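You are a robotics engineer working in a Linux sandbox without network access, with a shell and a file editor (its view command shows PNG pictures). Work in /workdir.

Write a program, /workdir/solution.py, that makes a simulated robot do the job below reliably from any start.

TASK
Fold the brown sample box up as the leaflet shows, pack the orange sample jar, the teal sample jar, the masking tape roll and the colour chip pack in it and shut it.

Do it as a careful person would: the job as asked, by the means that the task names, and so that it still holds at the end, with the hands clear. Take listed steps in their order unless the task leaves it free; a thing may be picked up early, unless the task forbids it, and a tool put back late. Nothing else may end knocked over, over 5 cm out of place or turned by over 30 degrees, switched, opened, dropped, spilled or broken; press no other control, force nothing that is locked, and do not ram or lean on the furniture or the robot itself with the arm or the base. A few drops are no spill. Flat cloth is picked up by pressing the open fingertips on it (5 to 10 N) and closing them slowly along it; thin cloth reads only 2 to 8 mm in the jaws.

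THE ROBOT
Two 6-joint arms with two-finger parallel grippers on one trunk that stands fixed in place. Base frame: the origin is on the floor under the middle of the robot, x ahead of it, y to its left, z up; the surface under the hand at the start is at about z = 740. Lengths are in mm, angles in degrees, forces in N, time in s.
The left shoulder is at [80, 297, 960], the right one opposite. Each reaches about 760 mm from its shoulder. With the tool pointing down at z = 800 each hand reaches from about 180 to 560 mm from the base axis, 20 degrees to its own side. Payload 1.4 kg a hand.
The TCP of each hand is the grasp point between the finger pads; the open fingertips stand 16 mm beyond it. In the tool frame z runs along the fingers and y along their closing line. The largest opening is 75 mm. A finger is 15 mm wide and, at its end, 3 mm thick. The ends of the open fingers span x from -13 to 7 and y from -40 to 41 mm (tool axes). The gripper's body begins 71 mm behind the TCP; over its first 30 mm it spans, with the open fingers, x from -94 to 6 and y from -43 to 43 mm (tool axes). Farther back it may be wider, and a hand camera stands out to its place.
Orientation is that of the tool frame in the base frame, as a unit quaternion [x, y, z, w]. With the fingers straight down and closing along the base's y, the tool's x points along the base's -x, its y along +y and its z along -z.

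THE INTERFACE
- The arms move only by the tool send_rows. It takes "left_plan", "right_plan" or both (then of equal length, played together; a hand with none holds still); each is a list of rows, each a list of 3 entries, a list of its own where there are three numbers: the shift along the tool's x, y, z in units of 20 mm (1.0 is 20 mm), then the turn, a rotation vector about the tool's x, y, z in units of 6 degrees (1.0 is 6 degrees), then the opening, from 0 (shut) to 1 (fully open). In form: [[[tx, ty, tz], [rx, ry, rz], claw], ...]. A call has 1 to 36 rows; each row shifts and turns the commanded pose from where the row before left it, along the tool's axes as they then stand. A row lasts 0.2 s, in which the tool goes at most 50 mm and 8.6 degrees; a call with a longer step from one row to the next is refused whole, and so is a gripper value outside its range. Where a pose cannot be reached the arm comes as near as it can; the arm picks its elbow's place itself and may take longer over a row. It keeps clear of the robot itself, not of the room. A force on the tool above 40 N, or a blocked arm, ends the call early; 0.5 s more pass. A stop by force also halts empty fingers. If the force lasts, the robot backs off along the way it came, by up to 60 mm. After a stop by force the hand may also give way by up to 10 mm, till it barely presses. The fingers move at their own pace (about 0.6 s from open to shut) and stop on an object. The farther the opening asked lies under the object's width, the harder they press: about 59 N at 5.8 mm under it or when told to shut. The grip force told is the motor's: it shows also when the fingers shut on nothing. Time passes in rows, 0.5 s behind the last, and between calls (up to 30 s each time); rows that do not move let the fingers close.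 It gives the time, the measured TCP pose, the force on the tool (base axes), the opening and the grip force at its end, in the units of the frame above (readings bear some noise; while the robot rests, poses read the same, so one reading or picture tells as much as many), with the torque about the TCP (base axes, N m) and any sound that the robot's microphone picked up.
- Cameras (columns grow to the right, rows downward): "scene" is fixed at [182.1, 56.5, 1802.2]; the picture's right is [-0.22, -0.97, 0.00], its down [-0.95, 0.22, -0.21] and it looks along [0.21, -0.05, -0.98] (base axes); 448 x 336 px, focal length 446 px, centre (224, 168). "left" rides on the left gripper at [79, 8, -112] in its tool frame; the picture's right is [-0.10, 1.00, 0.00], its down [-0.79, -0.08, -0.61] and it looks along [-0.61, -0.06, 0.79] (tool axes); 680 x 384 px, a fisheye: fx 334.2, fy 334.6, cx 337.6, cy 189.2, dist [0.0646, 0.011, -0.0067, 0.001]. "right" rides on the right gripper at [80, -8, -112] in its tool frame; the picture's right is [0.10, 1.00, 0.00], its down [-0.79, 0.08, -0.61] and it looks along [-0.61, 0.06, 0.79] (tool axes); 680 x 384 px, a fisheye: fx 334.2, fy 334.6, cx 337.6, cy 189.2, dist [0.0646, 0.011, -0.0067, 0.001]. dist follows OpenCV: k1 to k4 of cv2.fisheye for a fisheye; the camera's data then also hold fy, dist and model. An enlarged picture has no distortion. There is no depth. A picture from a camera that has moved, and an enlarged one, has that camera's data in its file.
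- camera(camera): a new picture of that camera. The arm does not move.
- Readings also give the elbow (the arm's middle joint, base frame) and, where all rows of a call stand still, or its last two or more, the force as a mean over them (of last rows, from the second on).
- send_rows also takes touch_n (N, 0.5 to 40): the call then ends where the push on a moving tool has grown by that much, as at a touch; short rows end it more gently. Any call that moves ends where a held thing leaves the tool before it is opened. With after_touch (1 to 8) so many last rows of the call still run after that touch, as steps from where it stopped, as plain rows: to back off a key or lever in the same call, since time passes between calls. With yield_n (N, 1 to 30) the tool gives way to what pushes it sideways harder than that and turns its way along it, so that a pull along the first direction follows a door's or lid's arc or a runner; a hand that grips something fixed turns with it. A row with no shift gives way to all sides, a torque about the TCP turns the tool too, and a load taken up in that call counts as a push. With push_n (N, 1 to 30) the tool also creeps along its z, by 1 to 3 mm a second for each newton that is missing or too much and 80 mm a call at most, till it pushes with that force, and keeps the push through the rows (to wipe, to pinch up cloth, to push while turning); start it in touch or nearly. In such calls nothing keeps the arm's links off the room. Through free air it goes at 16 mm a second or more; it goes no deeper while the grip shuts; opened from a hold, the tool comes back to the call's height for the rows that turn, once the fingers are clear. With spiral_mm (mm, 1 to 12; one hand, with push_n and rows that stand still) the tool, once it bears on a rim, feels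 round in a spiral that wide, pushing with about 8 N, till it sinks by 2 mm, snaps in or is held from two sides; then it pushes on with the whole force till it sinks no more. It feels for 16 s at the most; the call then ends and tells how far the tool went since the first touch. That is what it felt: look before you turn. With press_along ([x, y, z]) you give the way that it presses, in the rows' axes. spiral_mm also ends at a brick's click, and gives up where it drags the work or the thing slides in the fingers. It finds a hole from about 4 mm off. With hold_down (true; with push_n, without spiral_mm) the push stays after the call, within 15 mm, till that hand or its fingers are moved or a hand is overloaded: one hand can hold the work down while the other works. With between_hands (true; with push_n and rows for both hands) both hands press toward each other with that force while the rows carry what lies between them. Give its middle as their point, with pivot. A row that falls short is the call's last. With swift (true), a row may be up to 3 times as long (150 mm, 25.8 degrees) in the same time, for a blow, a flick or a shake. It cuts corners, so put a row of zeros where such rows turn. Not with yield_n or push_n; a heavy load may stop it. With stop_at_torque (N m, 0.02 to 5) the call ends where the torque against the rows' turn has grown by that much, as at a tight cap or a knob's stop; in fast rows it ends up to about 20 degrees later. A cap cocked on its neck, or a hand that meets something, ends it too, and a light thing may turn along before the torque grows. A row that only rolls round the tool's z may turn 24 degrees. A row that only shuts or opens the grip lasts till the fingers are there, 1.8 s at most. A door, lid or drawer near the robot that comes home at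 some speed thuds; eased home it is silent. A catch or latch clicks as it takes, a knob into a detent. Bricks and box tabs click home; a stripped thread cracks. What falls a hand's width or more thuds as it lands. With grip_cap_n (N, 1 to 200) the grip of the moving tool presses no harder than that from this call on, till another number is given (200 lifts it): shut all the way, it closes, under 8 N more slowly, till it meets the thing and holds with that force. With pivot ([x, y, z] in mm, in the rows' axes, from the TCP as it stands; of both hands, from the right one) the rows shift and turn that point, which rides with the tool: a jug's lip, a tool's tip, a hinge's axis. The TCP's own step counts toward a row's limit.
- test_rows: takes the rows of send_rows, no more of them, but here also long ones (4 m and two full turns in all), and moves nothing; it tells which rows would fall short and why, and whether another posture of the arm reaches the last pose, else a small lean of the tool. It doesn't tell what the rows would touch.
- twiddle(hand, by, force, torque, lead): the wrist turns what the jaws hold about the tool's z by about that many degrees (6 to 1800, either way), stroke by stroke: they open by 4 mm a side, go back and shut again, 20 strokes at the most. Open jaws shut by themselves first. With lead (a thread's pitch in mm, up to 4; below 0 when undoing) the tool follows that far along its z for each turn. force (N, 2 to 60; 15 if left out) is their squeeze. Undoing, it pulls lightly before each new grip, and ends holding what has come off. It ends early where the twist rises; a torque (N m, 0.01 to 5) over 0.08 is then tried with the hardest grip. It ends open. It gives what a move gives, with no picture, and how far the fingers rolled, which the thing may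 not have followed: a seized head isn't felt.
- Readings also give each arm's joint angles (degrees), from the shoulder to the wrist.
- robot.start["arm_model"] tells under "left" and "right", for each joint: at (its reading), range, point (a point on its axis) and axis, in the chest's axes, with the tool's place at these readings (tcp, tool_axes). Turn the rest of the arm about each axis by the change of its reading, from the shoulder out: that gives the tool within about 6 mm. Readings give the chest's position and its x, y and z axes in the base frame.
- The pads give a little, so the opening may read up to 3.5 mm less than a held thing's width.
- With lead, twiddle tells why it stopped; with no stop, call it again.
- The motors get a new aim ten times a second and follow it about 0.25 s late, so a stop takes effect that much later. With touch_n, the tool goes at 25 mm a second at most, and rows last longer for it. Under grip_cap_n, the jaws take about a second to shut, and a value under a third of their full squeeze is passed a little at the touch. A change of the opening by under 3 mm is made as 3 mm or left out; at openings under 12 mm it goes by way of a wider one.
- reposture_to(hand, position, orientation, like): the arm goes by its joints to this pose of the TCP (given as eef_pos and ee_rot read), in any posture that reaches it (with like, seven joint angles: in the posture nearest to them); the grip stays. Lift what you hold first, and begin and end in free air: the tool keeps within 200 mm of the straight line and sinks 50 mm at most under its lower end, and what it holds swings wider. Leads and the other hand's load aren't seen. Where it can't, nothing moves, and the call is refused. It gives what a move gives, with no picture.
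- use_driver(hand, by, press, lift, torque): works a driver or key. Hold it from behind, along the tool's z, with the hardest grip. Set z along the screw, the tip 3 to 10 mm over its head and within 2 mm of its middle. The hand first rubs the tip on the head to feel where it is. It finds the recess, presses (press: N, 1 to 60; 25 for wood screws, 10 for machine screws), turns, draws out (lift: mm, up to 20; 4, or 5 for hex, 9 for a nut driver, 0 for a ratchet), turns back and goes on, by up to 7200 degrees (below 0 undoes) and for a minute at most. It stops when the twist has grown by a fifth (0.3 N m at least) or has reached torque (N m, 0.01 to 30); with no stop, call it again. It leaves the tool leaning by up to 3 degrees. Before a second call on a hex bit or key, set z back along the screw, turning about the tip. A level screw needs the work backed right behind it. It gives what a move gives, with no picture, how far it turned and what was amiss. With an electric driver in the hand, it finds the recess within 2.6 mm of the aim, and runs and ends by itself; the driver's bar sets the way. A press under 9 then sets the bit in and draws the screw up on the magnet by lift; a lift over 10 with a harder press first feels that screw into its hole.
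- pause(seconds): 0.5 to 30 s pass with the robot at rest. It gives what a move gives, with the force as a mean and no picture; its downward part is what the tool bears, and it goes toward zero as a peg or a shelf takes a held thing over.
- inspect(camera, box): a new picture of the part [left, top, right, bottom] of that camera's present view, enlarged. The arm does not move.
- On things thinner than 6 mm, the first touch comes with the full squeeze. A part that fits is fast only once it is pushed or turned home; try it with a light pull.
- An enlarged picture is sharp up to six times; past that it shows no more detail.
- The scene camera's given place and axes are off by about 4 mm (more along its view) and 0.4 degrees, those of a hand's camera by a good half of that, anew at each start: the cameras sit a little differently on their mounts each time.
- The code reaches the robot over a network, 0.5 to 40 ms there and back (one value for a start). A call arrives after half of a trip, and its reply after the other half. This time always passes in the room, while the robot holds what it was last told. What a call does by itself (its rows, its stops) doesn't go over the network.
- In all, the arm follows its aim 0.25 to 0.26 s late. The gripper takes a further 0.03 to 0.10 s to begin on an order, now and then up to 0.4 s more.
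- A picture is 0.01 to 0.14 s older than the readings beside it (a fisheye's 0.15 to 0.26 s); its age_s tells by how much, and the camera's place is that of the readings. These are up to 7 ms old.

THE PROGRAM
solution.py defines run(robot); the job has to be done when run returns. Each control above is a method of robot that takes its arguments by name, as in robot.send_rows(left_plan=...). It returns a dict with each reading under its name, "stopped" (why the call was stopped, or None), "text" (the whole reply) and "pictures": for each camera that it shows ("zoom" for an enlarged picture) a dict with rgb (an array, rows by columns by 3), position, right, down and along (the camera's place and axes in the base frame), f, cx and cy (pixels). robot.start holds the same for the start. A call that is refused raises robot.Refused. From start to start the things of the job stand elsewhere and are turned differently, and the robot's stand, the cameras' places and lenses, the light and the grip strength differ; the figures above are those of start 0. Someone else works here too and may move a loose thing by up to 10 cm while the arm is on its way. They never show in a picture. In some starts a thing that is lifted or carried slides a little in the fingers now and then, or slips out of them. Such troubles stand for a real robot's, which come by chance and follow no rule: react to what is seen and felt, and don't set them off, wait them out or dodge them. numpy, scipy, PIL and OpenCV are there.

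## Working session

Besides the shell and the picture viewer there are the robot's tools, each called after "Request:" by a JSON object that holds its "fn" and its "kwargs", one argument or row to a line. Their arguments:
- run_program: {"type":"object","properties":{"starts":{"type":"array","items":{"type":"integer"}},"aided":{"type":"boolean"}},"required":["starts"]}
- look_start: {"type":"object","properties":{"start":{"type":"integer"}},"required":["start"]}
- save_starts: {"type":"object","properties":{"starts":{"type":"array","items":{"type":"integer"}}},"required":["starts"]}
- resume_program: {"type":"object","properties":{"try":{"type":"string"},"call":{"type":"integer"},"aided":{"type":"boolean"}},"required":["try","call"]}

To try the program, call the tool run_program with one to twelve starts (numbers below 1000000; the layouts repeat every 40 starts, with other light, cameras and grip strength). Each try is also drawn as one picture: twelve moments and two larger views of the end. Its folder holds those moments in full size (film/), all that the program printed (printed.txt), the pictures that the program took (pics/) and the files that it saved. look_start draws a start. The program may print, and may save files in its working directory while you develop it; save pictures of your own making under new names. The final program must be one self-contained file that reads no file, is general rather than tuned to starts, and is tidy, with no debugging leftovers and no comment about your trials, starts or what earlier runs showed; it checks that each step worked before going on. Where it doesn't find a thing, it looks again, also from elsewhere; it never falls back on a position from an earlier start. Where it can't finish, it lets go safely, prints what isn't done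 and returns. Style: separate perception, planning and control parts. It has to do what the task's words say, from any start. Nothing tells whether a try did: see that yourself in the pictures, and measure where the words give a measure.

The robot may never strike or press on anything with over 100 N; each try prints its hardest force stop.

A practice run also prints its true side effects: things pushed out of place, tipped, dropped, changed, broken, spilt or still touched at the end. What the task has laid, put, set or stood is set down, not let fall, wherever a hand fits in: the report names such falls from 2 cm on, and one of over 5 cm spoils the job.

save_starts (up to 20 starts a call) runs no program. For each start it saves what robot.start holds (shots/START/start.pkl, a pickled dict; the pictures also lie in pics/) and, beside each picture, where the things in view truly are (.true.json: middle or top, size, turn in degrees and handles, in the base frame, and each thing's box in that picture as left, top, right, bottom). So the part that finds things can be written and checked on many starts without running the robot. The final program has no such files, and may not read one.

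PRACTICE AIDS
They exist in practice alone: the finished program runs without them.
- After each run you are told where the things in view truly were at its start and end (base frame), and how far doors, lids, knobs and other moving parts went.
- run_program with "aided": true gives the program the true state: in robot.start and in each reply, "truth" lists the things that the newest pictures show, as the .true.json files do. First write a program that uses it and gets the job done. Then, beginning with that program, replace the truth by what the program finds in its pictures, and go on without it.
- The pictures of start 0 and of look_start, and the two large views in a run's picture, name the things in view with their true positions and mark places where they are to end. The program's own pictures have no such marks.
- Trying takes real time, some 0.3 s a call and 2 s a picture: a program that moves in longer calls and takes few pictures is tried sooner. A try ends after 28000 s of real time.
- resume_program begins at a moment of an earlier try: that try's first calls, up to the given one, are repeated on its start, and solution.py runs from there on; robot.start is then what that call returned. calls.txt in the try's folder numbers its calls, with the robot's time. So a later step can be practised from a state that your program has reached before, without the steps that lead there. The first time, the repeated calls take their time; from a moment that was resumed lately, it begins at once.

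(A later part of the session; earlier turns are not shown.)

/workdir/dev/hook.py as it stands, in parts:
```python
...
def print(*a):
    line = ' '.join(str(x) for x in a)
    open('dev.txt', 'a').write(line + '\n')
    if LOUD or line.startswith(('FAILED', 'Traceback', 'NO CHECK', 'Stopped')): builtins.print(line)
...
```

View /workdir/tmp/s.png

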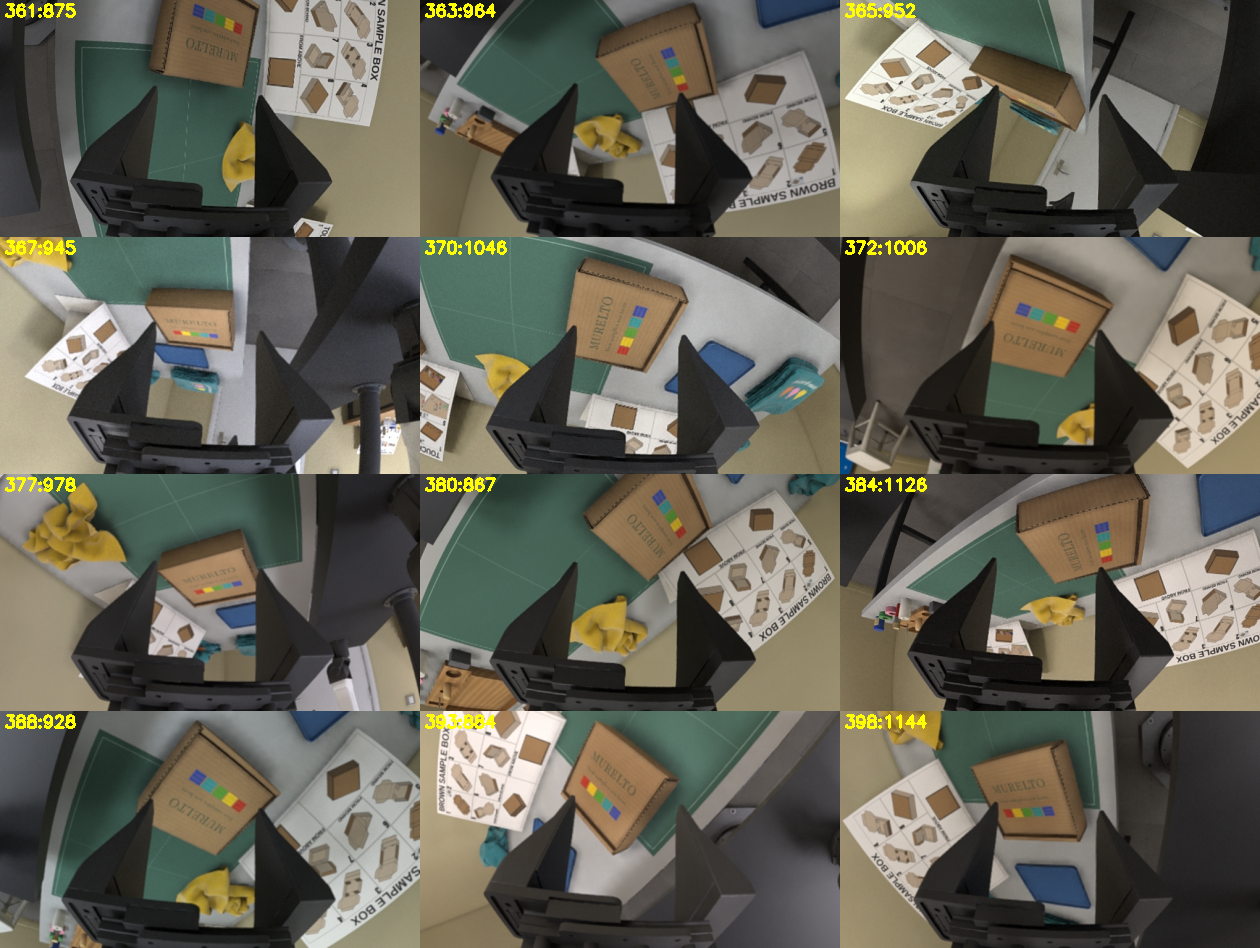

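View /workdir/tmp/e.png

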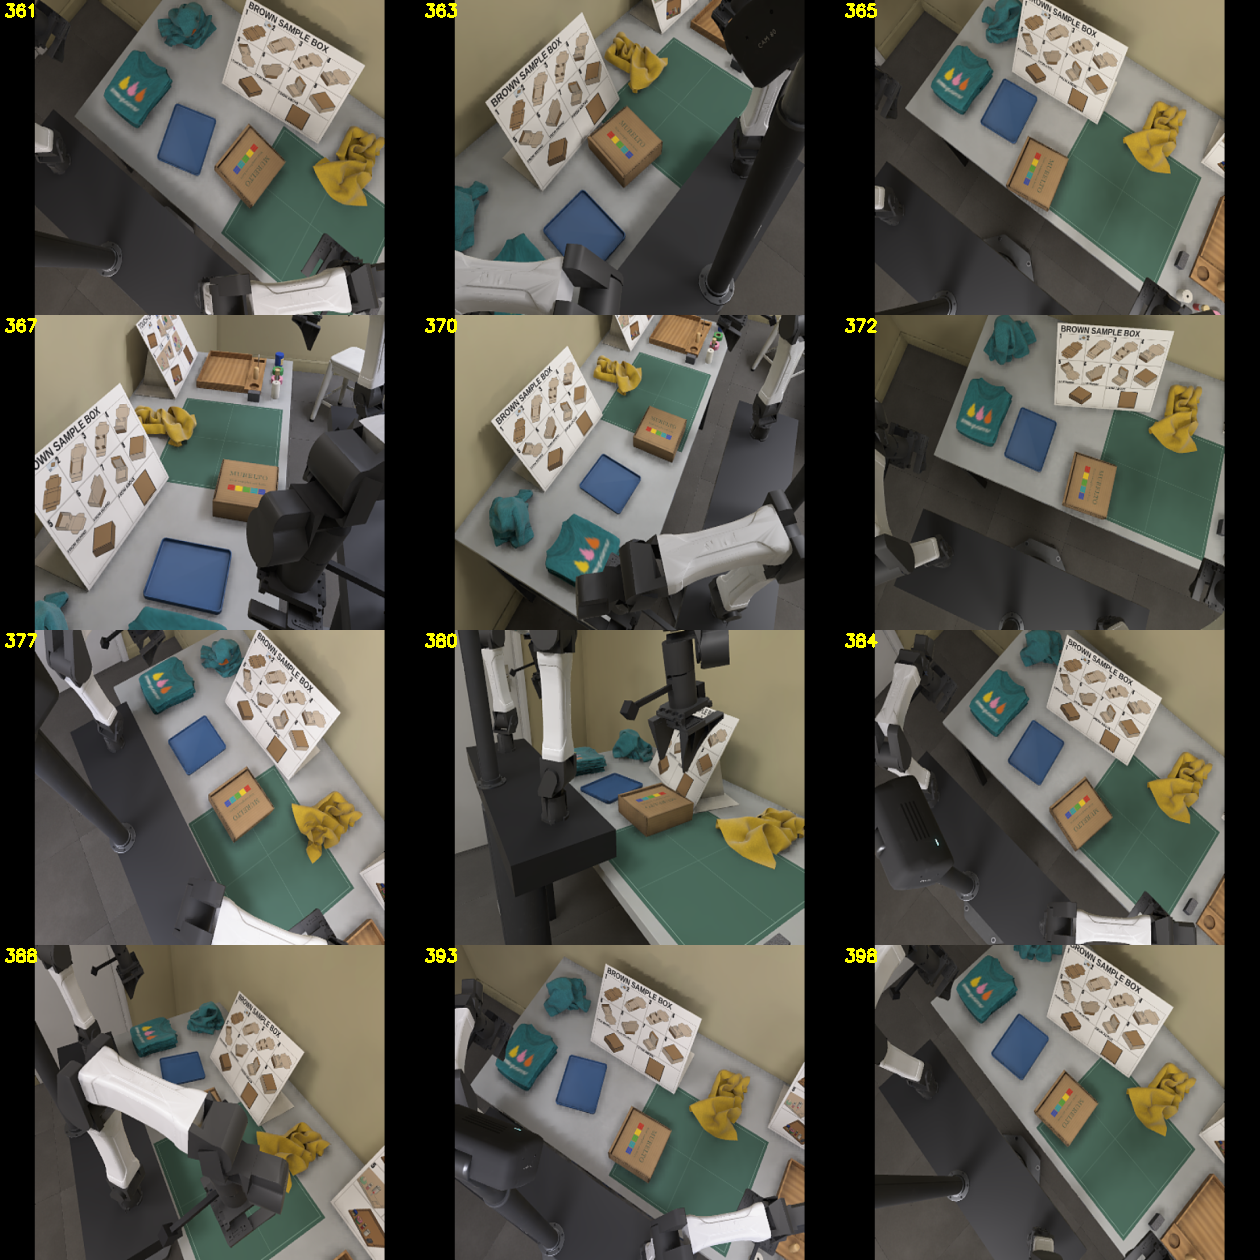

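```bash
cd /workdir && ls; ls tmp | head -80; find . -iname "*leaf*" | head; ls runs | head -8; find runs -name "*zoom*.png" | head -20
```

```text
__pycache__
b.sh
build.sh
dev
exp
fin
fin_064
fin_067
fin_080
fin_085
fin_087
fin_089
fin_092
fin_095
fin_097
fin_098
fin_099
fin_100
fin_105
fin_107
m.sh
pics
runs
shots
solution.py
solution_099.py
solution_100.py
solution_105.py
solution_107.py
src
start0
tmp
tools
a.png
a.py
b.png
bl.py
br.py
c.py
c1.py
c18.py
c2.py
c65.py
cal_006_start15.pkl
cal_006_start2.pkl
cast.py
cl.py
cl2.py
cl3.py
col.pkl
col.py
col2.py
col3.py
cr.pkl
cr.py
dr.py
e.png
e.py
e1.py
e1a.txt
e1b.txt
e2.py
e3.py
e4.py
e5.py
e6.py
e7.py
e8.py
ed1.py
ed2.py
ed90.py
fixlay.py
h.py
lag.py
lf.py
lk.py
m224.py
mem50.py
o.png
o0
o1
o1.py
o2.py
o3.py
o4.py
o5.py
o6.py
o7.py
ortho.png
p1.py
p2.py
p3.py
pb.py
pk.py
q.py
r.py
s.png
s.py
s1.png
s130.png
s2.png
seq.py
seq1.txt
seq2.txt
settle.pkl
sheet.png
sheet.py
shirt.py
st.py
sw.py
t1.py
t1.txt
t2.py
002_start1
004_start5
005_start3
006_start15
006_start2
007_start17
008_start17
009_start17
```

```bash
cd /workdir && sed -n 1,400p fin/f_job.py
```

```text
# ---------------------------------------------------------------- the job

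ROUGH_TURNS = ((0, 0, 0), (55, 0, 20), (-55, 0, -20), (0, -25, 0), (0, 20, 0))
FINE_TURNS = ((0, 0, 35), (0, 0, -35), (90, 0, -30), (-90, 0, 30), (90, 15, 20), (-90, 15, -20), (20, -20, 0))
FRONT_EAR_TRIES = ((80, 146), (80, 146), (80, 149), (80, 152), (75, None))
BACK_EAR_TRIES = ((84.5, 147), (84.5, 150), (84, 153), (84, 155), (81, None))


class Job:
    def __init__(self, robot):
        self.rig = Rig(robot)
        self.arms = self.rig.arms
        self.box = self.table = None
        self.things = things_to_pack()

    # ------------------------------------------------------------ moving and looking

    def other(self, hand):
        return self.arms['left' if hand == 'right' else 'right']

    def go(self, hand, T, jaws=OPEN):
        """Takes a hand through free air to a pose; false if it was stopped on the way."""
        arm = self.arms[hand]
        self.rig.anchor(hand)
        try:
            self.rig.perform(hand, route(arm, self.box, T, None if arm.load else jaws))
        except Stopped:
            self.withdraw(hand)
            return False
        self.rig.anchor(hand)
        return True

    def park(self, hand):
        if gap(self.arms[hand].goal.T, PARK[hand])[0] > 30:
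            self.go(hand, PARK[hand])

    def withdraw(self, hand):
        """Stops pressing, lets go of the box and backs away."""
        arm = self.arms[hand]
        for aside in (0, 30, 30):
            T = arm.at
            with contextlib.suppress(Stopped):
                return self.rig.perform(hand, Move(T, lead=0, jaws=None if arm.load else min(arm.width + 20, OPEN)),
                                        Move(eased(hand, pose(30 * Z + aside * SIDE[hand] * Y) @ T @ pose(-40 * Z)), stride=15))
        raise Failure(f'the {hand} hand is caught')

    def rating(self, plan):
        return plan.rating(self.arms[plan.hand].calibration.offset)

    def best(self, plans):
        return max(plans, key=self.rating)

    def act(self, planner, *arguments, shares=(0.55, 0.47, 0.4)):
        """Carries out the best of a planner's plans, after a last look from where it begins, and gives it if that worked.

        `shares` are those of the box's marks that have to show in that look, try by try.
        """
        for least in shares:
            plan = self.best(planner(self.box, *arguments))
            hand, arm = plan.hand, self.arms[plan.hand]
            if plan.room(arm.calibration.offset) < -2:
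                raise Failure(f'the {hand} arm cannot reach the box where it lies')
            if plan.shortfall > 9:
                break
            if self.go(hand, plan.steps[0].T, plan.steps[0].jaws):
                fit = Sight(self.rig.look(hand)).align(self.box)
                if len(fit.found) < 20:
                    return self.carry_out(plan)
                if fit.share() > least:
                    plan.shift(fit.box.B @ inv(self.box.B))
                    return self.carry_out(plan)
            if least == shares[-1] or not self.observe(hand):
                break
        return None

    def carry_out(self, plan):
        try:
            self.rig.perform(plan.hand, *plan.moves)
        except Stopped:
            self.withdraw(plan.hand)
            return None
        self.box = self.box.changed(**plan.outcome)
        return plan

    def work(self, forecast, planner, *arguments):
        """Acts, after moving the box if it lies badly for that."""
        self.make_room(lambda box: [planner(box, *arguments)], forecast)
        return self.act(planner, *arguments)

    def relocate(self, box):
        """Notes a new place of the box on the table, and so of the things that lie in it."""
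        B = box_pose(*box.place)
        for thing in self.things:
            if thing.T is not None and thing.lies_in(self.box):
                thing.T = B @ inv(self.box.B) @ thing.T
        self.box = self.box.changed(B)

    def observe(self, hand, *loose, **ranges):
        """Measures the box's place and its loose creases; after a picture that is unclear or surprises, also from elsewhere.

        Only while the other hand holds the box may it stay unseen; then this gives false.
        """
        arm, used, earlier, seen, angles = self.arms[hand], [], [], [], {}
        held = self.other(hand).goal.wrench.any()
        loose = list(dict.fromkeys([*ranges, *loose]))
        way = lambda T: unit(apply(T, arm.calibration.mount[:3, 3]) - self.box.at(0, 0))
        for attempt in range(5):
            if attempt == 2 and not earlier and not held:
                self.overlook()
            looks = plan_looks(arm, self.box, self.other(hand), loose)
            looks = [T for T in looks if all(way(T) @ way(U) < cos(25) for U in used)] or looks[attempt:]
            if not looks:
                break
            used.append(looks[0])
            self.go(hand, looks[0])
            sight = Sight(self.rig.look(hand))
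            fit = sight.locate(self.box, loose, ranges, earlier, held)
            if fit.firm:
                steady = gap(fit.box.B, self.box.B)[1] < 5
                self.relocate(fit.box)
                earlier.append((sight, fit.box.B))
                seen.append([fit.box.angles[name] for name in ranges])
                clear = {name: fit.box.angles[name] for name in loose if fit.spread(name) < 3 and fit.share(name) > 0.5}
                expected = (all(abs(fit.box.angles[name] - self.box.angles[name]) < 10 for name in ranges)
                            and all(name in clear for name in list(ranges)[:1]))
                angles.update({name: clear[name] for name in clear if expected or len(earlier) > 1 or name not in ranges})
                if steady and (expected or all(name in angles for name in ranges)) or len(earlier) == 3:
                    break
        if not earlier and not held:
            raise Failure('the box could not be made out')
        agreed = {name: np.median(values) for name, values in zip(ranges, zip(*seen)) if len(values) > 1 and np.ptp(values) < 8}
        self.box = self.box.changed(swings=(), **{**agreed, **angles})
        return bool(earlier)

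    def overview(self):
        """The scene camera's picture with both hands out of the way."""
        for hand in SIDE:
            self.park(hand)
        return self.rig.look('scene')

    def overlook(self):
        """Finds the box anew with the scene camera."""
        sight = Sight(self.overview())
        self.relocate(sight.seek_place(sight.seek_place(self.box, 200, 50, 4), 15, 5, 1.5))

    def calibrate(self, hand, turns, doubt):
        """Looks at the flat blank with the wrist turned in several ways."""
        arm, views = self.arms[hand], []
        calibration = arm.calibration
        calibration.begin(self.box, doubt)
        for turn in turns:
            known = len(calibration.samples)
            for T in plan_looks(arm, self.box, self.other(hand), turns=[turn], heights=(100, 130) if known > 1 else (160,))[:1]:
                self.go(hand, T)
                views.append(self.rig.look(hand))
                if not known:
                    views[-1].balance(self.box)
                sight = Sight(views[-1])
                fit = sight.locate_flat(self.box, known < 2)
                if fit.share() < 0.6:
                    fit = sight.locate_flat(self.box, known >= 2)
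                if fit.share() > 0.6:
                    if known > 2 and gap(fit.box.B, self.box.B)[0] > 20:
                        calibration.begin(fit.box, 20)
                    self.box = calibration.add(views[-1], fit)
                    arm.goal = Step(arm.at)
        return calibration.revise(views)

    def make_room(self, now, soon=lambda box: []):
        """Moves the box, if need be, to where the arms can do all that one forecast lists, and much of another."""
        turnable = max(self.box.angles['near'], self.box.angles['far']) > 60
        for _ in range(3):
            B = choose_place(self.box, self.table, now(self.box), soon(self.box), self.arms, turnable)
            if B is None:
                return
            self.release('left')
            self.release('right', park=False)
            if self.act(plan_carry if turnable else plan_drag, B):
                self.relocate(Box(B))
            self.observe('right', 'near', 'far')

    def release(self, hand, park=True):
        arm = self.arms[hand]
        if arm.at[2, 3] < TABLE + 75 or arm.goal.wrench.any():
            self.withdraw(hand)
        if park:
            self.park(hand)

    def let_go(self):
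        for hand in (*SIDE, *SIDE):
            with contextlib.suppress(Failure):
                self.release(hand)

    # ------------------------------------------------------------ the steps

    def draw_out(self):
        """If much of the cloth lies on the blank, the right hand holds it up while the left one slides the blank from under it."""
        over = self.table.cloth[self.box.covers(self.table.cloth)]
        B = choose_place(self.box, self.table, forecast_walls(self.box), [], self.arms, False) if len(over) * GRID ** 2 > 4500 else None
        if B is None or self.rating(self.best(plan_drag(self.box, B, 'left'))) < 0:
            return
        self.calibrate('left', ROUGH_TURNS, 2)
        self.park('left')
        for spot in over[np.argsort(np.linalg.norm(over - over.mean(0), axis=1))[[0, len(over) // 8, len(over) // 4]]]:
            lift = self.best(plan_lift_cloth(self.box, np.r_[spot, TABLE + CARD]))
            if self.go('right', lift.steps[0].T, lift.steps[0].jaws) and self.carry_out(lift) and self.arms['right'].width > 1:
                try:
                    if self.act(plan_drag, B, 'left'):
                        self.relocate(Box(B))
                    self.park('left')
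                finally:
                    self.rig.perform('right', *lift.later)
                return self.observe('right')

    def map_table(self, views, scenes):
        """Maps the table from the right hand's and the scene camera's pictures; if they do not suffice, the hand looks round."""
        arm = self.arms['right']
        for spot in ((0, 330), (0, 220), (-60, -250), (-60, 0)):
            with contextlib.suppress(Failure):
                return Table(arm.calibration.revise(views) + scenes)
            for yaw in (0, 60):
                T = look_pose(arm, self.box, self.box.at(*spot), (yaw, 0, 0), (220, 160))
                if T is not None and self.go('right', T):
                    views.append(self.rig.look('right'))
        return Table(views + scenes)

    def survey(self):
        self.box = find_blank(self.rig.scene)
        self.park('left')
        views = self.calibrate('right', ROUGH_TURNS, 12)
        if len(self.arms['right'].calibration.samples) < 3:
            self.box = find_blank(self.overview())
            views += self.calibrate('right', ROUGH_TURNS, 12)
        scene = self.overview()
        scene.balance(self.box)
        self.rig.scene.cast = scene.cast
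        self.table = self.map_table(views, [self.rig.scene, scene])
        self.draw_out()
        self.make_room(forecast_walls, lambda box: [plan_crease(box, 'near')])
        self.calibrate('right', FINE_TURNS, 5)
        self.table = self.map_table(views, [self.rig.scene, scene])
        self.park('right')
        self.calibrate('left', ROUGH_TURNS + FINE_TURNS[:4], 2)
        self.park('left')
        if min(len(arm.calibration.samples) for arm in self.arms.values()) < 4:
            raise Failure('the blank could not be made out')
        self.observe('right')

    def stand(self, forecast, name, least, held):
        """Folds a panel that lies on the table until it rests at an angle."""
        pinches = itertools.cycle(PINCHES)
        for _ in range(10):
            angle = self.box.angles[name]
            if angle >= least:
                return
            if angle < 12:
                self.work(forecast, plan_crease, name, next(pinches))
            elif angle < 45 or held < 135:
                self.work(forecast, plan_stand, name, held)
            elif self.work(forecast, plan_overfold, name, held):
                held, least = held + 6, least - 1.5
            self.observe('right', *branch(name), **{name: (-4, 112)})
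        if self.box.angles[name] < least - 4:
            raise Failure(f'the {name} panel would not stay up')

    def fold_sides(self):
        for side in ('far', 'near'):
            self.stand(forecast_walls, side, 86, 148)

    def fold_ear(self, ear):
        """A back ear has to rest well in: if it juts out over the back wall's crease, it blocks that wall."""
        for least, held in BACK_EAR_TRIES if 'back' in ear else FRONT_EAR_TRIES:
            self.observe('right', *branch(PANELS[ear][0]), **{ear: (-44, 120)})
            if self.box.angles[ear] >= least:
                return
            if held:
                self.work(forecast_ears, plan_ear, ear, held)
        raise Failure(f'the {ear} would not stay in')

    def fold_ears(self):
        self.stand(forecast_ears, 'inner', 12, 43)
        for ear in EARS:
            self.fold_ear(ear)

    def pinned(self, planner, *arguments):
        """The left hand acts while the right one holds the box down."""
        self.park('right')
        self.observe('left')
        self.park('left')
        return self.act(plan_pin) and self.act(planner, *arguments)

    def press_home(self, held):
        """The right hand presses the doubled wall down. If the left one holds it, that lets it slide into the slots."""
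        self.release('right', park=False)
        lock = self.act(plan_lock, shares=(0.5,))
        if not lock:
            return
        with contextlib.suppress(Stopped):
            for index in range(1, 4):
                if held:
                    self.rig.perform('left', held.later[index])
                self.rig.perform('right', lock.later[index])
                if held:
                    self.rig.perform('left', held.later[0])
                if self.rig.clicks >= 2:
                    break
                self.rig.perform('right', lock.later[0])
            self.rig.perform('right', lock.later[-1])

    def fold_front(self):
        """Raises the front wall, rolls it over the ears and presses it till both of its tabs have clicked."""
        for radius in (76, 68, 84, 72, 80, 64, 76):
            if self.box.angles['front'] < 38:
                self.make_room(lambda box: [plan_pin(box), plan_raise_front(box)], forecast_front)
                self.pinned(plan_raise_front, radius)
            elif self.box.angles['front'] < 80 or self.box.angles['inner'] < 150:
                self.make_room(forecast_front)
                held = self.pinned(plan_roll_over)
                if held:
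                    self.press_home(held)
            else:
                self.make_room(lambda box: [plan_lock(box)])
                self.press_home(None)
            self.release('right', park=False)
            self.release('left')
            if self.rig.clicks >= 2:
                self.box = self.box.changed(**DOUBLED)
                return self.observe('right')
            self.observe('right', *EARS[:2], front=(0, 68), inner=(0, 136))
        raise Failure('the front wall did not lock')

    def fold_wings(self):
        for wing in ('far wing', 'near wing'):
            self.stand(forecast_wings, wing, 86.5, 149)

    def fold_flap(self):
        self.stand(forecast_wings, 'flap', 48, 100)

    def raise_lid(self):
        """Creases the back wall up to the ears; till the lid is shut, it springs half way back."""
        for _ in range(4):
            self.make_room(forecast_lid)
            self.park('right')
            self.observe('left')
            if self.act(plan_hold) and self.arms['left'].width > 4:
                self.observe('right', 'lid', 'flap', 'back')
                if self.box.angles['back'] < 20:
                    self.act(plan_lift_lid)
                    self.observe('right', 'flap', back=(0, 70), lid=(-5, 40))
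                if self.box.angles['back'] > max(15, self.box.angles['lid'] - 3):
                    self.act(plan_push_lid)
            self.release('left')
            self.observe('right', 'flap', back=(0, 80), lid=(-5, 40))
            if self.box.angles['back'] > 33:
                return
            if self.box.angles['back'] < 21:
                for ear in EARS[2:]:
                    self.fold_ear(ear)
        raise Failure('the back wall would not stay up')

    def notice(self, hand, things, middle, reach):
        """Takes a picture from where a hand is, notes where it shows things, and gives those."""
        view, seen = self.rig.look(hand), []
        for thing in things:
            merit, T = seek_thing(view, thing, self.box, middle, reach)
            if merit > 0.55:
                thing.T = T
                seen.append(thing)
        return seen

    def find(self, thing):
        """Looks for a thing where it was last, on the tray, in the box, and where the scene camera suggests."""
        tray = np.r_[self.table.tray.mean(0), TABLE]
        places = [tray, self.box.at(0, 0)] if thing.T is None else [thing.T[:3, 3], tray, self.box.at(0, 0)]
        for yaw in (0, 70, -70):
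            for place in places:
                poses = ((hand, look_pose(arm, self.box, place, (yaw, 0, 0), (150, 100, 200))) for hand, arm in self.arms.items())
                for hand, T in itertools.islice(((hand, T) for hand, T in poses if T is not None), 1):
                    self.park(self.other(hand).hand)
                    self.go(hand, T)
                    if thing in self.notice(hand, [each for each in self.things if each is thing or each.T is None], place, 160):
                        return
            places = [seek_thing(self.overview(), thing, self.box, (tray + self.box.at(0, 0)) / 2, 330)[1][:3, 3], *places[:3]]
        raise Failure(f'the {thing.name} was not found')

    def grips(self, thing):
        """The best plan to pick a thing up for each hand and pitch."""
        others = [other for other in self.things if other is not thing]
        return {(hand, pitch): self.best(plan_pick(self.box, self.table, hand, thing, pitch, others))
                for hand in SIDE for pitch in PITCHES}

    def forecast_packing(self, box, things):
        for thing in things:
            ratings = {grip: self.rating(plan) for grip, plan in self.grips(thing).items()}
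            yield [plan for (hand, pitch), rating in ratings.items() if rating >= min(3, max(ratings.values()))
                   for plan in plan_place(box, hand, thing, pitch, ())]

    def transfer(self, thing):
```

```bash
cd /workdir && sed -n 400,600p fin/f_job.py; cat tmp/lf.py | head -30
```

```text
    def transfer(self, thing):
        """Picks a thing up, unless it is no longer where it was, and sets it down in the box; true if it is still in sight.

        The hands see places a little differently, so one that is already over the thing is favoured.
        """
        others, grips, seen = [other for other in self.things if other is not thing], self.grips(thing), thing.T
        placing = lambda hand, pitch: self.best(plan_place(self.box, hand, thing, pitch, others))
        favour = {hand: 6 * (gap(arm.at, seen)[0] < 125) for hand, arm in self.arms.items()}
        hand, pitch = max(grips, key=lambda grip: min(self.rating(grips[grip]), self.rating(placing(*grip))) + favour[grip[0]])
        arm, plan = self.arms[hand], grips[hand, pitch]
        self.park(self.other(hand).hand)
        if not (self.go(hand, plan.steps[0].T, plan.steps[0].jaws) and self.notice(hand, [thing], seen[:3, 3], 50)):
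            return False
        plan.shift(thing.T @ inv(seen))
        if max(gap(seen, thing.T)) > 25 or plan.room(arm.calibration.offset) < -4:
            return True
        if not self.carry_out(plan):
            return False
        if not EMPTY < arm.width < thing.width + 1.5:
            self.withdraw(hand)
            return False
        arm.load, thing.fell = thing, False
        try:
            self.rig.perform(hand, *plan.later)
            for _ in range(3):
                placed = arm.load and self.act(plan_place, hand, thing, pitch, others)
                if placed:
                    self.relocate(placed.box)
        except (Dropped, Stopped):
            pass
        finally:
            if arm.load:
                self.go(hand, plan.steps[0].T)
                self.rig.perform(hand, *set_down(thing, plan.steps[2].T)[1:])
        thing.T = pose([*apply(arm.at, TIP * Z)[:2], TABLE + CARD])
        return bool(self.notice(hand, [thing], thing.T[:3, 3], 60))

    def packed(self, thing):
        """A thing that fell into the box still has to be set down in its spot, if the fingers fit round it."""
        return thing.lies_in(self.box) and not (thing.fell and max(map(self.rating, self.grips(thing).values())) > 0)

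    def pack(self):
        for thing in self.things:
            if thing.T is None:
                self.find(thing)
        for index, thing in enumerate(self.things):
            for _ in range(5):
                if self.packed(thing):
                    break
                self.make_room(lambda box: self.forecast_packing(box, self.things[index:]))
                if not self.transfer(thing):
                    self.find(thing)
        self.park('left')
        self.observe('right')
        self.notice('right', self.things, self.box.at(0, 0), 80)
        for thing in self.things:
            if not thing.lies_in(self.box):
                raise Failure(f'the {thing.name} could not be put in the box')

    def watch_wedge(self):
        """Gives the left fingertips' place in the box's frame, as that hand's camera shows it."""
        fit = Sight(self.rig.look('left')).locate(self.box, ['lid', 'flap'], {'lid': (50, 86), 'flap': (40, 115)})
        if fit.share() < 0.4:
            raise Stopped('the tuck flap could not be made out')
        self.box = fit.box
        return apply(inv(fit.box.B) @ self.arms['left'].at, TIP * Z)

    def tuck_flap(self):
        """With the lid held ajar, the left hand bends the tuck flap in and comes down on top of the front wall."""
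        frame, aim, force = self.box, np.array([125, 66.0]), 0
        self.rig.perform('left', Move(wedge(frame, 143, 70)))
        for _ in range(10):
            self.rig.perform('left', Move(wedge(frame, *aim, force), stride=6))
            _, v, z = self.watch_wedge()
            if v < 78.5:
                return self.rig.perform('left', Move(wedge(frame, aim[0], aim[1] + 55 - z, force + 1, 4), lead=0))
            ahead = np.clip(v - 88, min(v - 76, 12), 22) * (z > 60 or v > 112)
            aim += [-ahead, 64 - z]
            force = np.interp(v - ahead, (76, 105), (4, 0))
        raise Stopped('the tuck flap would not go in')

    def dip_flap(self, dips):
        """Presses the lid till the tuck flap has slid down the left fingers into the box."""
        for dip in dips:
            self.rig.perform('right', dip)
            if self.arms['right'].lag < 3:
                return
        raise Stopped('the tuck flap would not slide down')

    def close_lid(self, left, right):
        """The left hand is the box's backstop and the flap's guide while the right one folds the lid down."""
        arm, (steady, *dips, press, leave, reopen) = self.arms['left'], right.later
        if self.arms['right'].lag > 7:
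            return self.rig.perform('right', reopen)
        self.rig.perform('right', steady)
        self.box, v = left.box.changed(back=90, lid=90 - AJAR), left.box.B[:3, 1]
        stop = arm.goal
        self.rig.perform('left', Move(stop.T, lead=0), Move(pose(35 * v + 10 * Z) @ stop.T))
        try:
            self.tuck_flap()
            self.dip_flap(dips)
        except Stopped:
            self.rig.perform('left', Move(wedge(left.box, 143, 70), Step(pose(35 * v + 10 * Z) @ stop.T, stop.jaws), stop, stride=12))
            return self.rig.perform('right', reopen)
        T = arm.at
        self.rig.perform('left', Move(pose(8 * v + 8 * Z) @ T, pose(25 * v + 50 * Z) @ T, stride=6))
        self.rig.perform('right', press, leave)

    def spread_sides(self):
        """A side that leans in keeps the lid's wing from passing it."""
        for side in ('far', 'near'):
            self.act(plan_spread, side)
        self.observe('right', 'near', 'far')

    def shut(self):
        """Only the tuck flap's grip on the front wall keeps the lid down, so a lid that stays nearly shut needs just a push."""
        for attempt in range(5):
            if self.box.angles['flap'] < 30:
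                raise Failure('the tuck flap was bent back')
            nearly = self.box.opening < 18
            if nearly:
                self.act(plan_press_lid)
            else:
                self.make_room(forecast_closing)
                if attempt:
                    self.spread_sides()
                self.park('right')
                left = self.act(plan_backstop)
                right = left and self.act(plan_lower_lid)
                if right:
                    with contextlib.suppress(Stopped):
                        self.close_lid(left, right)
                    self.box = self.box.changed(**SHUT)
            self.box = self.box.changed(swings=LID_SWINGS)
            self.let_go()
            self.observe('right', back=(30, 94), lid=(0, 100), flap=(-6, 94))
            if self.box.opening < (8 if nearly else 2) and self.box.angles['flap'] > 30:
                return
        raise Failure('the lid would not stay shut')

    def steps(self):
        return [(self.survey, 'finding the blank'), (self.fold_sides, 'folding the sides up'),
                (self.fold_ears, 'folding the ears in'), (self.fold_front, 'locking the front wall'),
                (self.fold_wings, 'folding the wings'), (self.fold_flap, 'folding the tuck flap'),
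                (self.raise_lid, 'raising the back wall'), (self.pack, 'packing the things'), (self.shut, 'shutting the lid')]

    def attempt(self, step):
        """Does a step; if it fails, lets go and takes it up again from what the pictures then show."""
        for _ in range(2):
            with contextlib.suppress(Failure):
                return step()
            self.let_go()
            if self.table:
                self.observe('right', *(name for name in HINGES if name != 'top'))
        step()


def run(robot):
    job = Job(robot)
    steps = job.steps()
    for index, (step, _) in enumerate(steps):
        try:
            job.attempt(step)
        except Failure as failure:
            print(f'Stopped because {failure}. Not done: ' + ', '.join(name for _, name in steps[index:]) + '.')
            break
    job.let_go()
exec(open('/workdir/tools/f.py').read())
run=sys.argv[1]
for s in sys.argv[2:]:
    L=logs(run,'start'+s); F=fits(run,'start'+s)
    for line in open(rdir(run,'start'+s)+'/dev.txt'):
        if 'lift_lid' in line:
            a,b=map(int,line.split()[0].split('-'))
            B=[g for g in F if g['kind']=='align' and g['n']<b][-1]['fit'].box.B
            print('start',s,line[:60])
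            for n in range(b-7,b):
                r=L[n]; l=r['arms']['left']; x=r['arms']['right']
                if x['force'] is None: continue
                tip=lambda T: apply(inv(B)@T,TIP*Z)
                pol=lambda T: np.array([tip(T)[0],np.hypot(tip(T)[1]+86.6,tip(T)[2]),bearing(-tip(T)[1]-86.6,tip(T)[2]), bearing(-(B[:3,:3].T@T[:3,2])[2],(B[:3,:3].T@T[:3,2])[1])])
                print(n,r['control'][:5],'R',pol(x['at']),pol(x['goal']),'w',x['width'],'F',(np.array(x['force'])@B[:3,:3]).round(),'L',tip(l['at']),(np.array(l['force'])@B[:3,:3]).round())
            break
```

```bash
cd /workdir && python3 - <<'E'
import cv2,numpy as np
im=cv2.imread('runs/107_start384/pics/1126_right.png'); a=cv2.rotate(im[90:300,440:680],cv2.ROTATE_180); a=cv2.resize(a,None,fx=4,fy=4,interpolation=cv2.INTER_CUBIC)
im=cv2.imread('runs/107_start372/film/00_0s.png'); print(im.shape)
cv2.imwrite('tmp/a.png',a)
h,w=im.shape[:2]
b=im[0:int(h*.35),int(w*.48):int(w*.83)]; b=cv2.resize(b,None,fx=5,fy=5,interpolation=cv2.INTER_CUBIC); cv2.imwrite('tmp/b.png',b)
E
ls pics exp 2>/dev/null | head -40
```

```text
(400, 640, 3)
exp:
e1.py
e10.py
e11.py
e12.py
e13.py
e14.py
e15.py
e16.py
e17.py
e18.py
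e19.py
e2.py
e20.py
e21.py
e22.py
e23.py
e24.py
e25.py
e26.py
e27.py
e28.py
e29.py
e3.py
e30.py
e31.py
e32.py
e33.py
e34.py
e35.py
e36.py
e37.py
e38.py
e39.py
e4.py
e40.py
e41.py
e42.py
e43.py
e44.py
```

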